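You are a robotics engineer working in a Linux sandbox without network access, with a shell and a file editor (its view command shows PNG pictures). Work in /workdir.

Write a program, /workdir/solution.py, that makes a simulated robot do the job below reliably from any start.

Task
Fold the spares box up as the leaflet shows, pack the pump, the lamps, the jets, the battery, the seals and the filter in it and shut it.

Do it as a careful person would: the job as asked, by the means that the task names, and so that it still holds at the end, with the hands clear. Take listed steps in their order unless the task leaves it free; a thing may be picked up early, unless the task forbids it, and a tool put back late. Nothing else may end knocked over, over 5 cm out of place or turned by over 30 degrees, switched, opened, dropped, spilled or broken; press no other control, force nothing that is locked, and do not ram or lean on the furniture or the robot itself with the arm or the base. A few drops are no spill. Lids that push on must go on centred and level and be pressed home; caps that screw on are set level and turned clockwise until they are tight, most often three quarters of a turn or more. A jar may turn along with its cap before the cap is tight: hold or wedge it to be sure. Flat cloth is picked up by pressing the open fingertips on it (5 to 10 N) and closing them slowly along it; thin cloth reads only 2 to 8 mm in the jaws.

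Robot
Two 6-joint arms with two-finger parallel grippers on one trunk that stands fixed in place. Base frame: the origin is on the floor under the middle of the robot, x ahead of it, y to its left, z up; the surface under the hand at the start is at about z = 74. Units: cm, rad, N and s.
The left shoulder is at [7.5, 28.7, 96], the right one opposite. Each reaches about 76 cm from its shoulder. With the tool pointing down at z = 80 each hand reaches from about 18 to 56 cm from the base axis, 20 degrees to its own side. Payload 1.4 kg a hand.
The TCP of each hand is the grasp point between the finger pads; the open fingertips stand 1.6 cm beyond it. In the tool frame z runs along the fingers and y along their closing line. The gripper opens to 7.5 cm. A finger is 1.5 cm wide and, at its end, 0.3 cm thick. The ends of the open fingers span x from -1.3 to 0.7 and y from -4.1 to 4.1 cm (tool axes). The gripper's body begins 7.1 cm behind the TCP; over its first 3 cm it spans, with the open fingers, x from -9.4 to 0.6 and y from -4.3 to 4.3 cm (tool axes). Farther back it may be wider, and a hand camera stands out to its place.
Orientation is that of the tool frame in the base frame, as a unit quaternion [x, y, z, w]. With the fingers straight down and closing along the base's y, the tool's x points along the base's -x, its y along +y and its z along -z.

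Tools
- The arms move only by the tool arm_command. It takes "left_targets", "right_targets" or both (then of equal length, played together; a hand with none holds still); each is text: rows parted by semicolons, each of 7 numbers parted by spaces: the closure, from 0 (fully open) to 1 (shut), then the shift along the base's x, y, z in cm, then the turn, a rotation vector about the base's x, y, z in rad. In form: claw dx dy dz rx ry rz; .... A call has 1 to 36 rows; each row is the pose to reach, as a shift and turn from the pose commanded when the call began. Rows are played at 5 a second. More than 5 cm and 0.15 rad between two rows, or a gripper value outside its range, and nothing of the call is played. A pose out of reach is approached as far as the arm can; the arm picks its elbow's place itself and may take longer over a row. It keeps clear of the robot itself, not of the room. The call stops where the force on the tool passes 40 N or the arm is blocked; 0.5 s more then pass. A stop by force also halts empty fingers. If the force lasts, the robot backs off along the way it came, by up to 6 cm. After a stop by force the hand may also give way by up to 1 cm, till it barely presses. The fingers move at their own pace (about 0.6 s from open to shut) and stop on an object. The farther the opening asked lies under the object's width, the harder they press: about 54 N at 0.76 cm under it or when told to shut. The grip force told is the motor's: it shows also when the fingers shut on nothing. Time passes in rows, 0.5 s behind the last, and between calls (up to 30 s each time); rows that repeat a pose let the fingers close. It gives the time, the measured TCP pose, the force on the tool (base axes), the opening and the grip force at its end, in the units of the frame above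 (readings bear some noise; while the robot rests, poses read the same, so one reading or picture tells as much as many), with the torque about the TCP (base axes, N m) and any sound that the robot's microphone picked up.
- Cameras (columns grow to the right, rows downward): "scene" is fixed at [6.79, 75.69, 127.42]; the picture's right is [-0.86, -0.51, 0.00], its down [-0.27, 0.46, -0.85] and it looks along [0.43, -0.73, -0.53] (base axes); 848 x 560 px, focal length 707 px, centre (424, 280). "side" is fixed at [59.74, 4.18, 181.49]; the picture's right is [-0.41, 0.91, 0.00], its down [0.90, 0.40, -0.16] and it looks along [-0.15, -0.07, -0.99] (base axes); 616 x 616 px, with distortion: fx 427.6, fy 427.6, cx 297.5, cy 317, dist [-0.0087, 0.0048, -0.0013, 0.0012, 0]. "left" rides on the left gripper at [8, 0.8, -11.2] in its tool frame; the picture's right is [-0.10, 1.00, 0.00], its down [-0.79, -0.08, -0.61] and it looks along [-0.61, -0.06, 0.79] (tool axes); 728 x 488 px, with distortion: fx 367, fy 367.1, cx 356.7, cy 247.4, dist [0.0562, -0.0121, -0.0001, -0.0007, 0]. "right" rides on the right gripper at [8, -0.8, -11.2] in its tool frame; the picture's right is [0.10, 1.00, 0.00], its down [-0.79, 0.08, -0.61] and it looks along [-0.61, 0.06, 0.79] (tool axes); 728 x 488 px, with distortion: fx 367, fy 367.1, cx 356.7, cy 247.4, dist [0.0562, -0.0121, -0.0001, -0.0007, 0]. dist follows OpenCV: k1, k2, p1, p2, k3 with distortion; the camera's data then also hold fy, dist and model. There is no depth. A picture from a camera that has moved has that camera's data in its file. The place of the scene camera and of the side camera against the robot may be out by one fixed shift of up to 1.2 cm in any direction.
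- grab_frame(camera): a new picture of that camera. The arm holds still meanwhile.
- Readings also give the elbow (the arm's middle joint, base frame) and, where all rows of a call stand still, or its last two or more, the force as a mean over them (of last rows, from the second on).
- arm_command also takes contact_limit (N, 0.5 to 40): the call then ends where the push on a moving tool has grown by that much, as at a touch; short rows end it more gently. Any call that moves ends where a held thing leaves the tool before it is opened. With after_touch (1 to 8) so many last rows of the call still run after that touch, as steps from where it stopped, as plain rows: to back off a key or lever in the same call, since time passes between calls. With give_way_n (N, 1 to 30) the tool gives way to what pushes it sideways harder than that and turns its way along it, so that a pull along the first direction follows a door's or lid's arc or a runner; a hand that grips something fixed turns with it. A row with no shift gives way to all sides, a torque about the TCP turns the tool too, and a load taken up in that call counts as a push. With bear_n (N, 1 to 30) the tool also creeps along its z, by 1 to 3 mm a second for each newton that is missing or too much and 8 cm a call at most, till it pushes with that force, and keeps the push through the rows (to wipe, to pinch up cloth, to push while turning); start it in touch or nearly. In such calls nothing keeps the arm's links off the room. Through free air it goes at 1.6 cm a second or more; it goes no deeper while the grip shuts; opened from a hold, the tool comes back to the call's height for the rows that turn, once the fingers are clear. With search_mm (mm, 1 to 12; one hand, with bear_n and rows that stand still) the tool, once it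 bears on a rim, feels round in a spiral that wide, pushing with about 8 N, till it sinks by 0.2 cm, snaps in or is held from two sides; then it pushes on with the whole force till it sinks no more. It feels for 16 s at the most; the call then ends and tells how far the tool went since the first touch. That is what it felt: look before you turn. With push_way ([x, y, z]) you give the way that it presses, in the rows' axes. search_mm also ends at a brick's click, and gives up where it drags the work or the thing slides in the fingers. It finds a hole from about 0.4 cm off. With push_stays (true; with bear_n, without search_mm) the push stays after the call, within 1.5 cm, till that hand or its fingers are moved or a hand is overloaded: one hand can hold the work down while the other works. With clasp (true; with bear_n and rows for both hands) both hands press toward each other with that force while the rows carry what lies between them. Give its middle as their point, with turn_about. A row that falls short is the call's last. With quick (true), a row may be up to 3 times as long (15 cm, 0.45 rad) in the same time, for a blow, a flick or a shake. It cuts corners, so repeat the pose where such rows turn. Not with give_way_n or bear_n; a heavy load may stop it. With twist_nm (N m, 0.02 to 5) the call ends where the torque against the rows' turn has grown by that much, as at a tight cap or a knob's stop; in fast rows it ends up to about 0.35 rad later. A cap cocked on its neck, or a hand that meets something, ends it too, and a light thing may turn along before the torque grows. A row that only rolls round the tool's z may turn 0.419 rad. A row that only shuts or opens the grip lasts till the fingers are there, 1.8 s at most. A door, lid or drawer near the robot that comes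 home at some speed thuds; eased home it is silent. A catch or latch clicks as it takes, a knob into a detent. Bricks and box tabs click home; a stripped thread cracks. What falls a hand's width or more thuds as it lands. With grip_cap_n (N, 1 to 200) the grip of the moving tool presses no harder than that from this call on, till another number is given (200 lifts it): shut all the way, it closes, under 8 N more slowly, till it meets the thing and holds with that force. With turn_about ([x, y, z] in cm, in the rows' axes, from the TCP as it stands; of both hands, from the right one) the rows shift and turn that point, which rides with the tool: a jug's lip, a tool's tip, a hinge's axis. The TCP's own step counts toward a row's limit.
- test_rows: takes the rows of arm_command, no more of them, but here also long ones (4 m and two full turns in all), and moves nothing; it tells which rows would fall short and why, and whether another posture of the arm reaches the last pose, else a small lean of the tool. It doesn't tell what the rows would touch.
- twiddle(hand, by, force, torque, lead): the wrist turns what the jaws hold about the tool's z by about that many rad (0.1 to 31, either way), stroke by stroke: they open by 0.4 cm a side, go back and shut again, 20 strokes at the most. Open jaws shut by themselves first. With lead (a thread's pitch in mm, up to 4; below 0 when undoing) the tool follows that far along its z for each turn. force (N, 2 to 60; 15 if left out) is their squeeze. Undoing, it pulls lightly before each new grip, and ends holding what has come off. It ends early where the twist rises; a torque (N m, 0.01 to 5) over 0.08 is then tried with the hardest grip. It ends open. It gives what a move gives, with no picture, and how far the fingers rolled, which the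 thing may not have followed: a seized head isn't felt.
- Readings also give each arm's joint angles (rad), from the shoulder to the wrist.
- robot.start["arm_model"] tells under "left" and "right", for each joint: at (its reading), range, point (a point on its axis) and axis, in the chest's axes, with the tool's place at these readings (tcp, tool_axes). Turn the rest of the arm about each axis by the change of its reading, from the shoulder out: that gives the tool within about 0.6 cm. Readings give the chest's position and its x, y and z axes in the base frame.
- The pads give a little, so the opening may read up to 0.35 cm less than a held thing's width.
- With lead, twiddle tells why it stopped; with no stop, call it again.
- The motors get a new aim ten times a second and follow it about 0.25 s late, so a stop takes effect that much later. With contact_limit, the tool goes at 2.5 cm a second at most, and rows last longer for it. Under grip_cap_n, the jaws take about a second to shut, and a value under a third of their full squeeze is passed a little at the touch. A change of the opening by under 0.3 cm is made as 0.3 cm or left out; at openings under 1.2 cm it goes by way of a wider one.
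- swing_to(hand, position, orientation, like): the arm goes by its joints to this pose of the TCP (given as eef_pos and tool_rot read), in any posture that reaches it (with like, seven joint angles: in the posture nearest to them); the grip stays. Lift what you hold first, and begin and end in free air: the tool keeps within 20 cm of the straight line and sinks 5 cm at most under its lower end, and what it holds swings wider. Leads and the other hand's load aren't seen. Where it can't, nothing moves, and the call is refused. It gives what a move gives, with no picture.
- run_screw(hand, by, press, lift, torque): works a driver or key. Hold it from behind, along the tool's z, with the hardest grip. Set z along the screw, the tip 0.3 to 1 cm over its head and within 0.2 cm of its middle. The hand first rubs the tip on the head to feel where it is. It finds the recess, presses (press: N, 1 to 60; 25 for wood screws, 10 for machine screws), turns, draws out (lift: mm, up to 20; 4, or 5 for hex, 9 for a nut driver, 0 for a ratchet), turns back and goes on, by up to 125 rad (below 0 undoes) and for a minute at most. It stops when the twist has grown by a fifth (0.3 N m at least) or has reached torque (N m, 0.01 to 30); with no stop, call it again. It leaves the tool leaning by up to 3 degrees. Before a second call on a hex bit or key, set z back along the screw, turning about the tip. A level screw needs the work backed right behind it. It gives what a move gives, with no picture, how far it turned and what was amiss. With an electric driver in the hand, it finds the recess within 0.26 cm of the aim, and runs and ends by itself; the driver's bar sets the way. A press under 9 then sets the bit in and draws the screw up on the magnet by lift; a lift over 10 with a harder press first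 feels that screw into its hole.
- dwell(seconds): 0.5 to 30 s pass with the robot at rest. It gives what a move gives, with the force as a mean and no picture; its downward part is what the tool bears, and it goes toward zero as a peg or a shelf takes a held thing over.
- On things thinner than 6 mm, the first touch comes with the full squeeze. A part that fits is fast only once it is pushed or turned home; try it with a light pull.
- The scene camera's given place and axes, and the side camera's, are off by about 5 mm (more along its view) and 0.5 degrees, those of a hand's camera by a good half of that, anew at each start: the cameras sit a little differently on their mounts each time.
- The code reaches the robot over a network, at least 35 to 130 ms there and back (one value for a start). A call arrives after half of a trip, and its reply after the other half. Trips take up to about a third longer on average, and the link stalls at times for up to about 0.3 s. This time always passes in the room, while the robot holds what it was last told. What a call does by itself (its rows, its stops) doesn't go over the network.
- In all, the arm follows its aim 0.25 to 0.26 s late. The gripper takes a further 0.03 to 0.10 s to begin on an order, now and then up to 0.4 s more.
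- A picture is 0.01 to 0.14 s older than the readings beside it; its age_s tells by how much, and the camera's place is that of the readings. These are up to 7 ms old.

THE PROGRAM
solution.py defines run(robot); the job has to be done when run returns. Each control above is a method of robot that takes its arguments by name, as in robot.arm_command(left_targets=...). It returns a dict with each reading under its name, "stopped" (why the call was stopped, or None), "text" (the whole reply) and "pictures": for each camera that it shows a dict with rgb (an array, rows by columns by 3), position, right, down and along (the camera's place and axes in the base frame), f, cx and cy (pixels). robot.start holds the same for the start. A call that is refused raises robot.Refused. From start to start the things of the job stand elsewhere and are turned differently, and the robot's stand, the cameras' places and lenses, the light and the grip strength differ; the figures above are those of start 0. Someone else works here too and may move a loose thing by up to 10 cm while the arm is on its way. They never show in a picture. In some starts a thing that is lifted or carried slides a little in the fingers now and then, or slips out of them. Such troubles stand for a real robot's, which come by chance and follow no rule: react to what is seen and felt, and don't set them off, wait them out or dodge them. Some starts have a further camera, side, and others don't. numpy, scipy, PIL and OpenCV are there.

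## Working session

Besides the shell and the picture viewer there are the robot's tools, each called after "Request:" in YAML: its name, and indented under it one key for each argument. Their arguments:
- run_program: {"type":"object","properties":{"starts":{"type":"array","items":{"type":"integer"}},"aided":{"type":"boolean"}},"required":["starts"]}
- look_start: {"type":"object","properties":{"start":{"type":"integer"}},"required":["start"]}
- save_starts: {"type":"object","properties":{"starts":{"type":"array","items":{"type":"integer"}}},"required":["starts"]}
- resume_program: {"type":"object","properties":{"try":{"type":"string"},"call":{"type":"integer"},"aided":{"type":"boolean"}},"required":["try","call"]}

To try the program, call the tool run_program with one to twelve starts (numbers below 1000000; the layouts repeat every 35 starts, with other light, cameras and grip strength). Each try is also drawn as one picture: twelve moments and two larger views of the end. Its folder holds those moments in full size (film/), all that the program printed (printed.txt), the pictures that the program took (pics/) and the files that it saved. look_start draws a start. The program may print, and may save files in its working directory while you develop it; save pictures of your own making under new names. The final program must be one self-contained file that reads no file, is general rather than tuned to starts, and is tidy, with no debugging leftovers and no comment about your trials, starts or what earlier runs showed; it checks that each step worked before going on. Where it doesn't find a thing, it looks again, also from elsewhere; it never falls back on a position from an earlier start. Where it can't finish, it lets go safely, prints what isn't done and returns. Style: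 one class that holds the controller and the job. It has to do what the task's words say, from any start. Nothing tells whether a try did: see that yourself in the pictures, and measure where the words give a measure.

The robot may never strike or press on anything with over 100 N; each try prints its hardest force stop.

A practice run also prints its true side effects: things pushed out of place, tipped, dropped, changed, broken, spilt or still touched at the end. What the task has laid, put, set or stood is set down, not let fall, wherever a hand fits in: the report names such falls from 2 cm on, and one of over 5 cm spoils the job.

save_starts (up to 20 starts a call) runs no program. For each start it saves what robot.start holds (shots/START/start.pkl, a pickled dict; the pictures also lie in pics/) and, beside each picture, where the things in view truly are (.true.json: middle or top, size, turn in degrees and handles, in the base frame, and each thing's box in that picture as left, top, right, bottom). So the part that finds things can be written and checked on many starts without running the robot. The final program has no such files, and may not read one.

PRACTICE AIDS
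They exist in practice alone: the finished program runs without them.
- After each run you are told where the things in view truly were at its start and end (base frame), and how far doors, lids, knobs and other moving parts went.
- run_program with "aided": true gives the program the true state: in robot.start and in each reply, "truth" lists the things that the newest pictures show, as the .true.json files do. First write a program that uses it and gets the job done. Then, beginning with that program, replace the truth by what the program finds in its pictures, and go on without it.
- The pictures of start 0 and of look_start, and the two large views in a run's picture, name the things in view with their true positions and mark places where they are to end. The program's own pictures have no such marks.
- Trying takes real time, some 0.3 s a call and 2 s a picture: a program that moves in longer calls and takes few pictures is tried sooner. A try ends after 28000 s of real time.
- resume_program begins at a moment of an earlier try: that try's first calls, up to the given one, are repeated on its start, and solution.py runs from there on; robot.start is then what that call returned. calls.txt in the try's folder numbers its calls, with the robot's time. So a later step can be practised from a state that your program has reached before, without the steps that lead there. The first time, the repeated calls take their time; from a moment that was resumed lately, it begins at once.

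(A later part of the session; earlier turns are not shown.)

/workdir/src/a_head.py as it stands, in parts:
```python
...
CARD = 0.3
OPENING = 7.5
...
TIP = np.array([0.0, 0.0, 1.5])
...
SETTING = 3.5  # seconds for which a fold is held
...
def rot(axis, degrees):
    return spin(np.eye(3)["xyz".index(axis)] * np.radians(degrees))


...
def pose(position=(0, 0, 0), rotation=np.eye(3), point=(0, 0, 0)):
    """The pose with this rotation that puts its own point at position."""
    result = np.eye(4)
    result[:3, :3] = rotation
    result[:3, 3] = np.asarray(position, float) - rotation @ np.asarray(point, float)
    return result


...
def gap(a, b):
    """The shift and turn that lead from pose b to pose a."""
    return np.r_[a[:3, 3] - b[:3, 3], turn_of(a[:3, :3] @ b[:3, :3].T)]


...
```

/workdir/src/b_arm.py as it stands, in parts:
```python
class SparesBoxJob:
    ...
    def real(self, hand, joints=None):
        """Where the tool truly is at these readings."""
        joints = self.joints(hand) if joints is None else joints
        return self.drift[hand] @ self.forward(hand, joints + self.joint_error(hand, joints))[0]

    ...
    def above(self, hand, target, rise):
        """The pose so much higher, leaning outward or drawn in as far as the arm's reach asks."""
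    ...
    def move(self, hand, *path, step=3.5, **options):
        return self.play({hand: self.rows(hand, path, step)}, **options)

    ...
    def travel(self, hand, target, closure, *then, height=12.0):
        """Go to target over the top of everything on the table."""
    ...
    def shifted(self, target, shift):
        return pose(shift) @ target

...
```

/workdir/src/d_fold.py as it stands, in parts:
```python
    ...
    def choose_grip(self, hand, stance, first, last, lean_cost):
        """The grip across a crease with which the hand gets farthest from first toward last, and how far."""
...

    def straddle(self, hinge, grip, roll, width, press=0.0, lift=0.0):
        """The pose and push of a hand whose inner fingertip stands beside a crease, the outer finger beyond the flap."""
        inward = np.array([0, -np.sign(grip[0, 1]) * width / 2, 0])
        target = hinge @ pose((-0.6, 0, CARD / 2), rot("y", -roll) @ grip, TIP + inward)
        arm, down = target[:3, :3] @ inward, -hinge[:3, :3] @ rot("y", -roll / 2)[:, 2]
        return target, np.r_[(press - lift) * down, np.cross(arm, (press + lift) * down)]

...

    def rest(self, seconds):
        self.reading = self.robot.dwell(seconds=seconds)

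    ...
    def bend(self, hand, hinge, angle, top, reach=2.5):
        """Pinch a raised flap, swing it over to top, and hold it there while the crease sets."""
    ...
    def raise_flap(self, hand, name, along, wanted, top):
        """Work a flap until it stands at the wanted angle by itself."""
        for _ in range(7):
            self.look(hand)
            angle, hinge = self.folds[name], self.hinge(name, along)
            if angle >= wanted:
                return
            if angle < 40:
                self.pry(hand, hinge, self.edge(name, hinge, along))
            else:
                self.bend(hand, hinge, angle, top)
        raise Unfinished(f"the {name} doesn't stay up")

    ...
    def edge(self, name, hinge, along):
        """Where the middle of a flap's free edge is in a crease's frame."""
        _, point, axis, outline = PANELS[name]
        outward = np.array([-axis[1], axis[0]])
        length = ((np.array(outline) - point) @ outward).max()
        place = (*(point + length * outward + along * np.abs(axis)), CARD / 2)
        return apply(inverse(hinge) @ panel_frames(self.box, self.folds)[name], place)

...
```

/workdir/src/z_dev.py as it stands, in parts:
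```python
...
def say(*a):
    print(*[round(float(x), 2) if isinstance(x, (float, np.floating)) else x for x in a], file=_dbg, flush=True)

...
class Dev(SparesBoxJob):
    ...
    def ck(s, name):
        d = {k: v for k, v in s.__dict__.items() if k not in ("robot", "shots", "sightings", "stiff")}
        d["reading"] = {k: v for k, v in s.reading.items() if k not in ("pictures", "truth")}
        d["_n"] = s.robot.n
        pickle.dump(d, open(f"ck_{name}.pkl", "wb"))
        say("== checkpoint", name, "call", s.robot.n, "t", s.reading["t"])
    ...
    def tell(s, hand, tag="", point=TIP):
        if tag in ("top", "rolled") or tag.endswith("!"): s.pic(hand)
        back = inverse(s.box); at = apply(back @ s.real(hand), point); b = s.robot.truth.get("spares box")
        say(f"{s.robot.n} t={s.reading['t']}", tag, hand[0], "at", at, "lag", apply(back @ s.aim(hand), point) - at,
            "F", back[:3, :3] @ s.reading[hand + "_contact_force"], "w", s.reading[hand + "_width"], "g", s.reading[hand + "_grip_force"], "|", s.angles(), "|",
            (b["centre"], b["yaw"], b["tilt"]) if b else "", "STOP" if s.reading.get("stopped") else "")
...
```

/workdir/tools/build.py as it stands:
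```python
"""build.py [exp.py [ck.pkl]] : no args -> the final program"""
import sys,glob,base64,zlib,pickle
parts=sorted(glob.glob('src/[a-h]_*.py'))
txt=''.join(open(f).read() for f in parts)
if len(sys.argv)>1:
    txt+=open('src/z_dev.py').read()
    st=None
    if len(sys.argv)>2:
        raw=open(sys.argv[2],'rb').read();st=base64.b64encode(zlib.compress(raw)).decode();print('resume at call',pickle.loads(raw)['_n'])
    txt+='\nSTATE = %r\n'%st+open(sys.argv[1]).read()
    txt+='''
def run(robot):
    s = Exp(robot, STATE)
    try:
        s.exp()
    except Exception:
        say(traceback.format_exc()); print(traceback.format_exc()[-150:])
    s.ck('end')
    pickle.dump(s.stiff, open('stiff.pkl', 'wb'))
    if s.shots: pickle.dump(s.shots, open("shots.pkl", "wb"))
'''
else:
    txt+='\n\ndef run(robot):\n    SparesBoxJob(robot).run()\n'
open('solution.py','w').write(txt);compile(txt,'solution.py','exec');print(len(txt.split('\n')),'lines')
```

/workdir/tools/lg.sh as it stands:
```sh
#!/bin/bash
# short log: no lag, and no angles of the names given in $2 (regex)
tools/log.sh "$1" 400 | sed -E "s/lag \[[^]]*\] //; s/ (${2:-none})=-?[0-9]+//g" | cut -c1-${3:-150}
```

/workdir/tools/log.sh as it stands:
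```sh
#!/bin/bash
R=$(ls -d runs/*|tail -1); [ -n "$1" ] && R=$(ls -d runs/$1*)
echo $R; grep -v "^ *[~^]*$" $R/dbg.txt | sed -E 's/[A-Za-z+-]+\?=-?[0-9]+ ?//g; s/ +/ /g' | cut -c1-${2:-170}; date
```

```bash
cd /workdir && tools/lg.sh "" 'top|in|fr|S.|F.'
```

```text
runs/052_start10
253 t=371.9 look r at [-0.23 -7.75 11.55] F [0.5 0.04 0.7 ] w 0.21 g 0.1 | B+=-10 B-=-4 | ([39.0, -0.6, 74.2], -5.0, 0) 
["left joints allow a turn about the tool's z of", 'chest position', 'chest axes', 'stops so far']
259 t=381.8 look r at [-0.4 -7.44 8.07] F [ 0.74 0.68 -1.4 ] w 4.5 g 0.0 | B+=-10 B-=-4 | ([37.0, 1.7, 74.1], -6.0, 0) 
261 t=386.6 hold r at [-7.42 -7.8 5.69] F [ 0.36 0.44 13.3 ] w 0.26 g 0.0 | B+=-10 B-=-4 | ([37.0, 1.7, 74.2], -6.0, 0) 
ear plan -1 -9.5 154.0
263 t=393.0 pinch l at [10.82 12.45 3.64] F [ 0.7 0.07 -0.4 ] w 0.21 g 60.5 | B+=-10 bk=-1 W+=1 | ([36.9, 1.7, 74.2], -5.0, 0) 
266 t=402.5 top l at [8.03 3.99 3.55] F [ 0.27 0.33 -0.3 ] w 0.21 g 60.3 | B+=152 W+=1 | ([36.9, 1.8, 74.2], -5.0, 0) 
268 t=406.6 look l at [6.15 7.69 8.46] F [ 1.08 0.29 -0.4 ] w 3.69 g 0.1 | B+=88 | ([36.9, 1.8, 74.2], -5.0, 0) 
272 t=413.7 hold r at [ 7.3 -8.03 5.45] F [ 0. 0. 13.1] w 0.26 g 0.1 | B+=88 | ([36.9, 1.8, 74.2], -5.0, 0) 
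ear plan 1 11.2 154.0
274 t=418.7 pinch l at [-9.43 11.44 3.81] F [-0.86 0.73 0.7 ] w 0.21 g 60.3 | bk=-1 B-=12 | ([36.8, 1.8, 74.2], -5.0, 0) 
277 t=428.2 top l at [-8.23 4.67 3.9 ] F [0.53 0.85 0.5 ] w 0.21 g 60.0 | B+=88 B-=152 | ([37.0, 2.0, 74.2], -6.0, 0) 
279 t=432.7 look l at [-6.53 7.45 8.53] F [-1.24 0.38 0.1 ] w 3.69 g 0.1 | B-=88 | ([37.0, 2.0, 74.2], -6.0, 0) 
== checkpoint ears call 282 t 438.9
283 t=438.9 look l at [-7.06 23.65 17.03] F [ 0.59 0.16 -0.2 ] w 3.69 g 0.0 | B+=88 B-=88 W+=1 | ([37.0, 2.0, 74.2], -6.0, 0) 
pry 46.0 0.0
287 t=447.4 bite l at [11.63 22.7 0.07] F [ 2.79 -0.72 18.8 ] w 4.76 g 16.1 | B+=88 W+=1 | ([37.0, 2.0, 74.2], -6.0, 0) 
290 t=455.9 rolled l at [10.6 22.81 1.58] F [ 1.14 -1.29 3.5 ] w 2.65 g 0.0 | B+=88 B-=88 W+=5 | ([37.0, 2.0, 74.2], -6.0, 0) 
292 t=459.2 look l at [12.03 22.33 7.34] F [ 2.04 0.71 -1.2 ] w 5.85 g 0.0 | B+=88 B-=88 W+=5 | ([37.0, 2.0, 74.2], -6.0, 0) 
pry 46.0 0.0
296 t=465.2 bite l at [11.66 22.67 0.12] F [ 1.94 -0.31 18.9 ] w 4.76 g 14.9 | B+=88 W+=8 | ([37.0, 2.0, 74.2], -6.0, 0) 
299 t=473.7 rolled l at [10.72 23.05 1.62] F [ 1.41 -1.06 4. ] w 2.81 g 0.1 | B+=88 B-=87 W+=17 | ([36.9, 2.0, 74.2], -6.0, 0) 
301 t=476.9 look l at [11.87 22.51 6.92] F [ 0.26 0.43 -0.8 ] w 5.8 g 0.0 | B+=88 B-=87 W+=17 | ([36.9, 2.0, 74.2], -6.0, 0) 
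pry 46.0 0.0
305 t=483.0 bite l at [11.5 22.71 0.09] F [ 2.78 0.38 20.5 ] w 4.58 g 8.7 | B+=88 W+=17 | ([37.0, 2.0, 74.2], -6.0, 0) 
308 t=493.6 rolled l at [10.96 22.94 2.5 ] F [-3.29 -0.23 11.5 ] w 2.96 g 9.0 | B+=88 B-=87 W+=74 | ([36.9, 2.0, 74.2], -6.0, 0) 
310 t=496.9 look l at [12.23 22.39 7.33] F [-3.12 0.14 0.1 ] w 5.67 g 0.0 | B+=88 B-=87 W+=34 | ([36.8, 2.0, 74.2], -5.0, 0) 
pry 46.0 0.0
314 t=503.5 bite l at [10.24 22.61 0.16] F [ 1.62 -0.17 20. ] w 2.08 g 2.9 | B+=88 W+=62 | ([36.8, 2.0, 74.2], -5.0, 0) 
317 t=512.0 rolled l at [10.18 22.78 1.3 ] F [ 0.38 -2.08 6.2 ] w 1.98 g 0.9 | B+=88 B-=87 W+=108 | ([36.8, 2.1, 74.2], -5.0, 0) 
319 t=515.2 look l at [11.59 22.22 7.31] F [ 0. 0. -0.6] w 5.07 g 0.0 | B+=88 B-=87 W+=58 | ([36.8, 2.1, 74.2], -5.0, 0) 
bend 152.0 0.0
324 t=530.5 top l at [ 7.57 22.47 1.9 ] F [-0.93 0.32 3.2 ] w 0.18 g 60.2 | B+=87 B-=87 W+=152 W-=1 | ([37.3, 2.1, 74.2], -5.0, 0) 
 roll short [ 0.61 -0.06 0.43]
326 t=534.8 look l at [ 9.29 22.68 8.28] F [-2.51 -0.01 -0.3 ] w 5.28 g 0.1 | B+=87 B-=87 W+=87 W-=1 | ([37.4, 2.0, 74.1], -5.0, 0) 
== checkpoint wing1 call 326 t 534.8
327 t=534.8 look l at [ 9.29 22.68 8.28] F [-2.51 -0.01 -0.3 ] w 5.28 g 0.1 | B+=87 B-=87 W+=87 W-=1 | ([37.4, 2.0, 74.1], -5.0, 0) 
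pry 46.0 0.0
 ! stopped 330 stopped in row 2 (left hand): the force on the tool passed its limit at 40 N (the readings are from after the stop); the commanded pose
331 t=542.4 bite l at [-11.81 22.43 0.59] F [-0.27 -0.32 0.7 ] w 5.59 g 0.1 | B+=87 B-=87 W+=87 W-=1 | ([37.3, 2.0, 74.2], -5.0, 0) 
335 t=553.0 rolled l at [-10.9 22.25 1.83] F [ 4.58 -0.82 13.4 ] w 2.89 g 0.1 | B+=87 B-=87 W+=87 | ([37.3, 2.0, 74.2], -5.0, 0) 
337 t=556.2 look l at [-12.3 22.27 6.85] F [ 0.59 0.15 -1. ] w 5.9 g 0.0 | B+=87 B-=87 W+=87 | ([37.3, 2.0, 74.2], -5.0, 0) 
pry 46.0 0.0
341 t=562.6 bite l at [-11.97 22.19 0.23] F [-3.19 -1.47 29. ] w 4.39 g 15.1 | B+=87 B-=87 W+=87 W-=1 | ([37.3, 2.0, 74.2], -5.0, 0) 
344 t=570.9 rolled l at [-10.96 22.16 1.85] F [ 5.1 -0.98 14.2 ] w 2.91 g 0.0 | B+=87 B-=87 W+=87 W-=6 | ([37.3, 2.0, 74.2], -5.0, 0) 
346 t=574.2 look l at [-12.6 22.16 6.96] F [ 0.7 0.06 -0.5 ] w 5.8 g 0.3 | B+=87 B-=87 W+=87 W-=6 | ([37.3, 2.0, 74.2], -5.0, 0) 
pry 46.0 0.0
350 t=580.6 bite l at [-12.11 22.07 0.22] F [-3.74 -0.82 28. ] w 4.16 g 15.2 | B+=87 B-=87 W+=87 W-=6 | ([37.3, 2.0, 74.2], -5.0, 0) 
353 t=590.8 rolled l at [-11.11 22.1 2.32] F [ 4.28 -0.74 15.1 ] w 4.08 g 9.9 | B+=87 B-=87 W+=87 W-=54 | ([37.3, 2.0, 74.2], -5.0, 0) 
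355 t=594.2 look l at [-12.15 22.16 6.8 ] F [1.99 0.17 0.5 ] w 5.8 g 0.0 | B+=87 B-=87 W+=87 W-=24 | ([37.3, 2.0, 74.2], -5.0, 0) 
pry 46.0 0.0
359 t=601.1 bite l at [-11.91 22.19 0.2 ] F [-3.85 -0.72 28.9 ] w 4.08 g 9.2 | B+=87 B-=87 W+=87 W-=24 | ([37.3, 2.0, 74.2], -5.0, 0) 
362 t=611.4 rolled l at [-10.92 22.23 2.14] F [ 5.61 -1.13 13.5 ] w 3.59 g 11.4 | B+=87 B-=87 W+=87 W-=78 | ([37.3, 2.0, 74.2], -5.0, 0) 
364 t=614.6 look l at [-12.42 22.26 6.8 ] F [ 0.44 -0.46 -1. ] w 5.49 g 0.1 | B+=87 B-=87 W+=87 W-=36 | ([37.3, 2.1, 74.2], -5.0, 0) 
pry 46.0 0.0
368 t=622.4 bite l at [-10.84 22.06 0.29] F [-1.62 0.17 26.9 ] w 1.82 g 1.9 | B+=87 B-=87 W+=87 W-=62 | ([37.3, 2.1, 74.2], -5.0, 0) 
371 t=632.7 rolled l at [-10.3 22.17 1.39] F [ 6.07 -0.59 13.3 ] w 1.87 g 7.1 | B+=87 B-=87 W+=87 W-=109 | ([37.3, 2.1, 74.2], -5.0, 0) 
373 t=635.9 look l at [-11.96 22.1 6.85] F [ 0.99 0.18 -1.8 ] w 4.99 g 0.1 | B+=87 B-=87 W+=87 W-=61 | ([37.2, 2.1, 74.2], -5.0, 0) 
bend 138 0.0
378 t=644.9 top l at [-7.76 22.15 2.19] F [ 1.39 -0.99 5.1 ] w 0.21 g 59.7 | B+=87 B-=87 W+=87 W-=137 | ([37.4, 1.9, 74.2], -5.0, 0) 
 roll short [-0.49 -0.59 -0.26]
380 t=648.5 look l at [-9.9 22.29 7.82] F [ 0.57 0.44 -0.5 ] w 5.28 g 0.1 | B+=87 B-=87 W+=87 W-=78 | ([37.3, 2.3, 74.1], -4.0, 0) 
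bend 138 0.0
385 t=657.5 top l at [-8.67 22.22 1.87] F [-1.48 -0.3 2.6 ] w 0.21 g 59.8 | B+=87 B-=87 W+=87 W-=139 | ([36.7, 2.2, 74.2], -4.0, 0) 
 roll short [-0.51 1.76 -0.52]
Traceback (most recent call last):
 File "solution.py", line 1022, in run
 s.exp()
 File "solution.py", line 1016, in exp
 s.raise_flap(h,('wing',side),22.5,86,160);s.ck('wing%d'%side)
 File "solution.py", line 805, in raise_flap
 raise Unfinished(f"the {name} doesn't stay up")
<run_path>.Unfinished: the ('wing', -1) doesn't stay up
== checkpoint end call 386 t 661.1
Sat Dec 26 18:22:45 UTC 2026
```

```bash
cd /workdir && python3 - <<'E'
p='src/d_fold.py';t=open(p).read()
a=t.index('    def straddle(');b=t.index('    def rest(')
t=t[:a]+'''    def straddle(self, hinge, grip, foot, roll, width, press=0.0, lift=0.0):
        """The pose and push of a hand whose inner fingertip stands on a flap's parent, foot from the crease."""
        inward = np.array([0, -np.sign(grip[0, 1]) * width / 2, 0])
        target = hinge @ pose((-foot, 0, CARD / 2), rot("y", -roll) @ grip, TIP + inward)
        arm, down = target[:3, :3] @ inward, -hinge[:3, :3] @ rot("y", -roll / 2)[:, 2]
        return target, np.r_[(press - lift) * down, np.cross(arm, (press + lift) * down)]

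    def land(self, hand, target, force, width, clearance):
        """Set the fingertips down; tells how much higher than expected they meet the work."""
        self.travel(hand, self.shifted(target, (0, 0, clearance)), 1 - width / OPENING)
        self.move(hand, self.shifted(target, (0, 0, -0.5)), (target, force), step=1.2)
        return np.array([0, 0, np.clip(gap(self.real(hand), target)[2], -0.5, 0.5)])

    def pry(self, hand, hinge, edge, squeeze=14):
        """Raise a low flap: one fingertip holds its parent down, the other drags its edge up as the hand rolls."""
        def at(*stance):
            return self.straddle(hinge, grip, 0.5, *stance)

        wide, span = edge[0] + 1.3, edge[0] + 0.1
        grip, roll = self.choose_grip(hand, lambda grip, a: self.straddle(hinge, grip, 0.5, a, span)[0], -3.3, 46, 0.6)
        say('pry', roll, np.degrees(np.arccos(-grip[2,2])))
        hinge = self.shifted(hinge, self.land(hand, *at(-3.3, wide, 6, -4), wide, 2 + edge[2]))
        self.move(hand, at(-3.3, wide, 16, -5), 1 - (span - 1.8) / OPENING, at(-3.3, span, 16, -5), step=1, grip_cap_n=squeeze)
        self.rest(0.7)
        self.tell(hand, 'bite')
        self.move(hand, at(0, span, 21, 1), at(6, span, 21, 3), step=0.5)
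        self.tell(hand, 'r6!')
        if not self.move(hand, at(15, span, 21, 3), at(roll, span - 0.3, 17, 3), step=0.5, grip_cap_n=20):
            self.rest(2.5 if self.reading[hand + "_grip_force"] > 3 else 0.5)
        self.tell(hand, 'rolled')
        self.move(hand, 1 - wide / OPENING, at(roll / 2, wide, 6), at(0, wide)[0], self.above(hand, at(0, wide)[0], 7))

    def crease(self, hand, hinge, edge, top):
        """Fold a half raised flap over to top: the inner fingertip stands on the parent while the fingers close."""
        def at(*stance):
            return self.straddle(hinge, grip, foot, *stance)

        length, foot = np.hypot(edge[0], edge[2]), min(4.3, 6.9 - edge[0])
        wide = min(OPENING, foot + max(edge[0], 0) + 1.2)
        grip, roll = self.choose_grip(hand, lambda grip, a: self.straddle(hinge, grip, foot, a, 5)[0], 0, 38, 0.6)
        hinge = self.shifted(hinge, self.land(hand, *at(0, wide, 6), wide, 1.5 + edge[2]))
        lean, path = np.radians(roll), [at(0, wide, 16)]
        last = (foot * np.sin(np.radians(top)) + 0.2) / np.sin(np.radians(top) - lean)
        last = max(last, foot * np.cos(lean) + length * np.cos(np.radians(top) - lean))
        say('crease', roll, np.degrees(np.arccos(-grip[2,2])), foot, last)
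        for share in np.linspace(0, 1, 13)[1:]:
            width = wide + share * (last - wide)
            turn = roll * np.clip((foot + 1.5 - width) / (foot + 1.5 - 3.6), 0, 1)
            path += [1 - width / OPENING, at(turn, width, 16, -6 * share)]
        self.move(hand, *path, step=1.0, grip_cap_n=200)
        self.rest(SETTING)
        self.tell(hand, 'top')
        self.move(hand, 1 - (foot + 1.2) / OPENING, at(roll / 2, foot + 1.2, 6), at(0, foot + 1.2)[0], self.above(hand, at(0, foot + 1.2)[0], 8))

'''+t[b:]
t=t.replace('''            if angle < 40:
                self.pry(hand, hinge, self.edge(name, hinge, along))
            else:
                self.bend(hand, hinge, angle, top)''','''            if angle < 36:
                self.pry(hand, hinge, self.edge(name, hinge, along))
            else:
                self.crease(hand, hinge, self.edge(name, hinge, along), top)''')
open(p,'w').write(t)
E
cat > exp/x20.py <<'E'
class Exp(Dev):
    def exp(s):
        h='left'
        for side in (1,-1):
            s.raise_flap(h,('wing',side),22.5,87,156);s.ck('wing%d'%side)
        s.raise_flap(h,'flap',0,100,175);s.ck('flap')
E
python3 tools/build.py exp/x20.py runs/052_start10/ck_ears.pkl
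```

```text
resume at call 282
1041 lines
```

Request:
resume_program:
  try: "runs/052_start10"
  call: 282
  aided: true

```text
start 10: the program ran to its end; ended at 573 s after 77 calls; force stops 0; side effects: none; picture: runs/053_start10/film.png
truly, at the start (base frame, cm): spares box middle [34.9, 1.3, 74.1], turned -9.0 degrees; pump middle [64.8, 42.1, 75.0], turned -92.0 degrees; spares box inside top [34.9, 1.5, 74.3], turned -9.0 degrees; lamps middle [21.8, 36.0, 74.8], turned 100.0 degrees; jets middle [48.6, 41.2, 74.9], turned -56.0 degrees; battery middle [47.7, -23.5, 75.0], turned -49.0 degrees; seals middle [22.6, -26.4, 74.8], turned 124.0 degrees; filter middle [32.2, -39.1, 75.0], turned -131.0 degrees; spares box left back ear middle [23.9, 13.9, 74.1], turned to 0.0 degrees (shut 90.0, open 0.0); spares box back wall middle [36.5, 12.0, 74.1], turned to -0.0 degrees (shut 90.0, open 0.0); spares box left lid wing middle [26.5, 24.3, 74.1], turned to 0.0 degrees (shut 90.0, open 0.0); spares box lid middle [38.1, 22.2, 74.1], turned to 0.0 degrees (shut 90.0, open 0.0); spares box left side middle [22.2, 3.3, 74.1], turned to 0.0 degrees (shut 90.0, open 0.0); spares box lid flap middle [39.6, 32.0, 74.1], turned to 0.0 degrees (shut 90.0, open 0.0); spares box right back ear middle [49.2, 10.0, 74.1], turned to 0.0 degrees (shut 90.0, open 0.0); spares box right lid wing middle [49.7, 20.8, 74.1], turned to 0.0 degrees (shut 90.0, open 0.0)
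truly, at the end (base frame, cm): spares box middle [36.9, 2.1, 74.2], turned -6.0 degrees; pump middle [64.8, 42.1, 75.0], turned -92.0 degrees; spares box inside top [36.9, 2.3, 74.3], turned -6.0 degrees; lamps middle [21.8, 36.0, 74.8], turned 100.0 degrees; jets middle [48.6, 41.2, 74.9], turned -56.0 degrees; battery middle [48.1, -23.8, 75.0], turned -53.0 degrees; seals middle [22.6, -26.4, 74.8], turned 124.0 degrees; filter middle [32.2, -39.1, 75.0], turned -131.0 degrees; spares box right lid wing middle [50.8, 22.2, 74.2], turned to 0.5 degrees (shut 90.0, open 0.0); spares box lid middle [39.1, 23.1, 74.1], turned to 0.0 degrees (shut 90.0, open 0.0); spares box right back ear middle [45.0, 9.2, 76.9], turned to 87.5 degrees (shut 90.0, open 0.0); spares box lid flap middle [40.1, 32.9, 74.2], turned to 0.5 degrees (shut 90.0, open 0.0); spares box back wall middle [38.0, 12.9, 74.1], turned to -0.0 degrees (shut 90.0, open 0.0); leaflet middle [69.5, 13.9, 87.3], turned -94.0 degrees; spares box right side middle [47.1, 1.0, 76.8], turned to 89.0 degrees (shut 90.0, open 0.0); spares box left back ear middle [30.5, 10.7, 76.8], turned to 87.3 degrees (shut 90.0, open 0.0)
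truly, parts that move: spares box left back ear turns from 90 (shut) to 0 (open) degrees: 0 at the start, -3.8 to 152 on the way, 87.3 at the end; spares box back wall turns from 90 (shut) to 0 (open) degrees: -0 at the start, -0.8 to 0.1 on the way, -0 at the end; spares box left lid wing turns from 90 (shut) to 0 (open) degrees: 0 at the start, 0 to 0.3 on the way, 0.3 at the end; spares box lid turns from 90 (shut) to 0 (open) degrees: 0 at the start, 0 to 0.1 on the way, 0 at the end; spares box left side turns from 90 (shut) to 0 (open) degrees: 0 at the start, 0 to 89.7 on the way, 89.2 at the end; spares box lid flap turns from 90 (shut) to 0 (open) degrees: 0 at the start, 0 to 0.5 on the way, 0.5 at the end; spares box right back ear turns from 90 (shut) to 0 (open) degrees: 0 at the start, -9.9 to 152.4 on the way, 87.5 at the end; spares box right lid wing turns from 90 (shut) to 0 (open) degrees: 0 at the start, 0 to 10.9 on the way, 0.5 at the end
ile "solution.py", line 833, in raise_flap
    raise Unfinished(f"the {name} doesn't stay up")
<run_path>.Unfinished: the ('wing', 1) doesn't stay up
```

```bash
cd /workdir && tools/lg.sh "" 'top|in|fr|S.|F.|B.' 135
```

```text
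runs/053_start10
283 t=438.9 look l at [-7.06 23.65 17.03] F [ 0.59 0.16 -0.2 ] w 3.69 g 0.0 | W+=1 | ([37.0, 2.0, 74.2], -6.0, 0) 
pry 46.0 0.0
287 t=447.2 bite l at [11.7 22.8 0.15] F [ 2.61 0.06 17.4 ] w 4.63 g 14.6 | W+=1 | ([37.0, 2.0, 74.2], -6.0, 0) 
289 t=449.6 r6! l at [11.79 22.66 0.61] F [ 1.28 0.23 15.1 ] w 4.6 g 12.5 | W+=10 | ([37.0, 2.0, 74.2], -6.0, 0) 
292 t=456.7 rolled l at [10.45 22.9 1.56] F [ 1.77 -1.63 3.2 ] w 2.68 g 0.1 | | ([37.0, 2.0, 74.2], -6.0, 0) 
294 t=460.1 look l at [11.87 22.73 7.67] F [-2.56 -0.56 0.2 ] w 5.8 g 0.2 | | ([36.9, 2.0, 74.2], -6.0, 0) 
pry 46.0 0.0
298 t=465.8 bite l at [11.69 22.81 0.12] F [ 2.15 -0.38 16.4 ] w 4.84 g 13.6 | | ([37.0, 2.0, 74.2], -6.0, 0) 
300 t=468.2 r6! l at [11.72 22.88 0.57] F [ 0.42 0.85 14.2 ] w 4.81 g 11.6 | W+=10 | ([37.0, 2.0, 74.2], -6.0, 0) 
303 t=475.3 rolled l at [10.57 22.94 1.62] F [0.95 0.5 4.8 ] w 2.91 g 0.1 | | ([37.0, 2.0, 74.2], -6.0, 0) 
305 t=478.5 look l at [12.1 22.47 7.58] F [-0.99 -0.1 0.4 ] w 5.72 g 0.0 | | ([37.0, 2.0, 74.2], -6.0, 0) 
pry 46.0 0.0
309 t=484.6 bite l at [11.66 22.63 0.13] F [ 1.44 0.65 17.6 ] w 4.71 g 8.9 | | ([37.0, 2.0, 74.2], -6.0, 0) 
311 t=487.6 r6! l at [11.15 22.71 0.45] F [ 0.43 -0.26 14.8 ] w 2.76 g 0.0 | W+=1 | ([36.9, 2.0, 74.2], -6.0, 0) 
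314 t=494.8 rolled l at [10.49 22.84 1.55] F [ 1.98 -0.7 3. ] w 2.73 g 0.0 | W+=1 | ([36.9, 2.0, 74.2], -6.0, 0) 
316 t=498.0 look l at [12.24 22.56 7.59] F [-2.48 0.65 0. ] w 5.72 g 0.0 | W+=1 | ([36.9, 2.0, 74.2], -6.0, 0) 
pry 46.0 0.0
320 t=504.0 bite l at [11.8 22.76 0.17] F [ 1.68 0.27 18.2 ] w 4.55 g 13.5 | W+=1 | ([36.9, 2.0, 74.2], -6.0, 0) 
322 t=506.4 r6! l at [11.86 22.78 0.62] F [ 1.58 0.26 14.8 ] w 4.52 g 11.7 | W+=11 | ([36.9, 2.0, 74.2], -6.0, 0) 
325 t=513.5 rolled l at [10.54 22.97 1.57] F [ 2.37 -0.56 4.4 ] w 2.63 g 0.2 | W+=1 | ([37.0, 2.0, 74.2], -6.0, 0) 
327 t=516.8 look l at [12.14 22.55 7.98] F [-0.28 -0.23 -0.4 ] w 5.72 g 0.0 | W+=1 | ([36.9, 2.0, 74.2], -6.0, 0) 
pry 46.0 0.0
331 t=522.7 bite l at [11.68 22.67 0.1 ] F [ 3.12 -0.08 17.6 ] w 4.68 g 8.2 | W+=1 | ([37.0, 2.0, 74.2], -6.0, 0) 
333 t=525.1 r6! l at [11.82 22.9 0.65] F [ 1.32 0.84 16.2 ] w 4.55 g 9.9 | W+=11 | ([36.9, 2.0, 74.2], -6.0, 0) 
336 t=532.2 rolled l at [10.49 22.97 1.53] F [ 0.85 -1.42 2.8 ] w 2.68 g 0.1 | W+=1 | ([36.9, 2.0, 74.2], -6.0, 0) 
338 t=535.6 look l at [11.88 22.56 7.65] F [0.2 1.03 0.4 ] w 5.8 g 0.1 | W+=1 | ([36.9, 2.0, 74.2], -6.0, 0) 
pry 46.0 0.0
342 t=541.2 bite l at [11.75 22.75 0.19] F [ 2.63 -0.14 16.9 ] w 4.65 g 15.9 | W+=1 | ([36.9, 2.0, 74.2], -6.0, 0) 
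344 t=543.6 r6! l at [11.86 22.72 0.67] F [ 0.91 0.9 14.8 ] w 4.52 g 8.4 | W+=10 | ([36.9, 2.0, 74.2], -6.0, 0) 
347 t=550.7 rolled l at [10.57 22.98 1.57] F [ 1.12 -0.19 3.5 ] w 2.68 g 0.2 | W+=1 | ([36.9, 2.1, 74.2], -6.0, 0) 
349 t=554.0 look l at [11.93 22.37 7.73] F [0.75 0.58 0. ] w 5.8 g 0.1 | W+=1 | ([36.9, 2.1, 74.2], -6.0, 0) 
pry 46.0 0.0
353 t=559.9 bite l at [11.75 22.71 0.13] F [ 2.61 0.06 18.8 ] w 4.68 g 16.6 | W+=1 | ([36.9, 2.1, 74.2], -6.0, 0) 
355 t=562.4 r6! l at [11.8 22.84 0.62] F [ 1.03 -0.2 15.6 ] w 4.58 g 10.8 | W+=11 | ([36.9, 2.1, 74.2], -6.0, 0) 
358 t=569.5 rolled l at [10.58 22.9 1.6 ] F [ 1.42 -0.16 3.2 ] w 2.68 g 0.0 | | ([36.9, 2.1, 74.2], -6.0, 0) 
Traceback (most recent call last):
 File "solution.py", line 1035, in run
 s.exp()
 File "solution.py", line 1029, in exp
 s.raise_flap(h,('wing',side),22.5,87,156);s.ck('wing%d'%side)
 File "solution.py", line 833, in raise_flap
 raise Unfinished(f"the {name} doesn't stay up")
<run_path>.Unfinished: the ('wing', 1) doesn't stay up
== checkpoint end call 359 t 572.7
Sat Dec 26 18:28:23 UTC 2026
```

```bash
cd /workdir && ls && ls src exp tools && wc -l src/*
```

```text
exp
old
pics
runs
shots
solution.py
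src
start0
tmp
tools
exp:
x1.py
x10.py
x11.py
x12.py
x13.py
x14.py
x15.py
x16.py
x17.py
x18.py
x19.py
x2.py
x20.py
x3.py
x4.py
x5.py
x6.py
x7.py
x8.py
x9.py

src:
a_head.py
b_arm.py
c_see.py
d_fold.py
z_dev.py

tools:
build.py
calib1.py
cam.py
crops.py
flatfit.py
kin.py
lg.sh
log.sh
montage.py
off.py
stiff.py
t1.py
  221 src/a_head.py
  221 src/b_arm.py
  268 src/c_see.py
  228 src/d_fold.py
   84 src/z_dev.py
 1022 total
```

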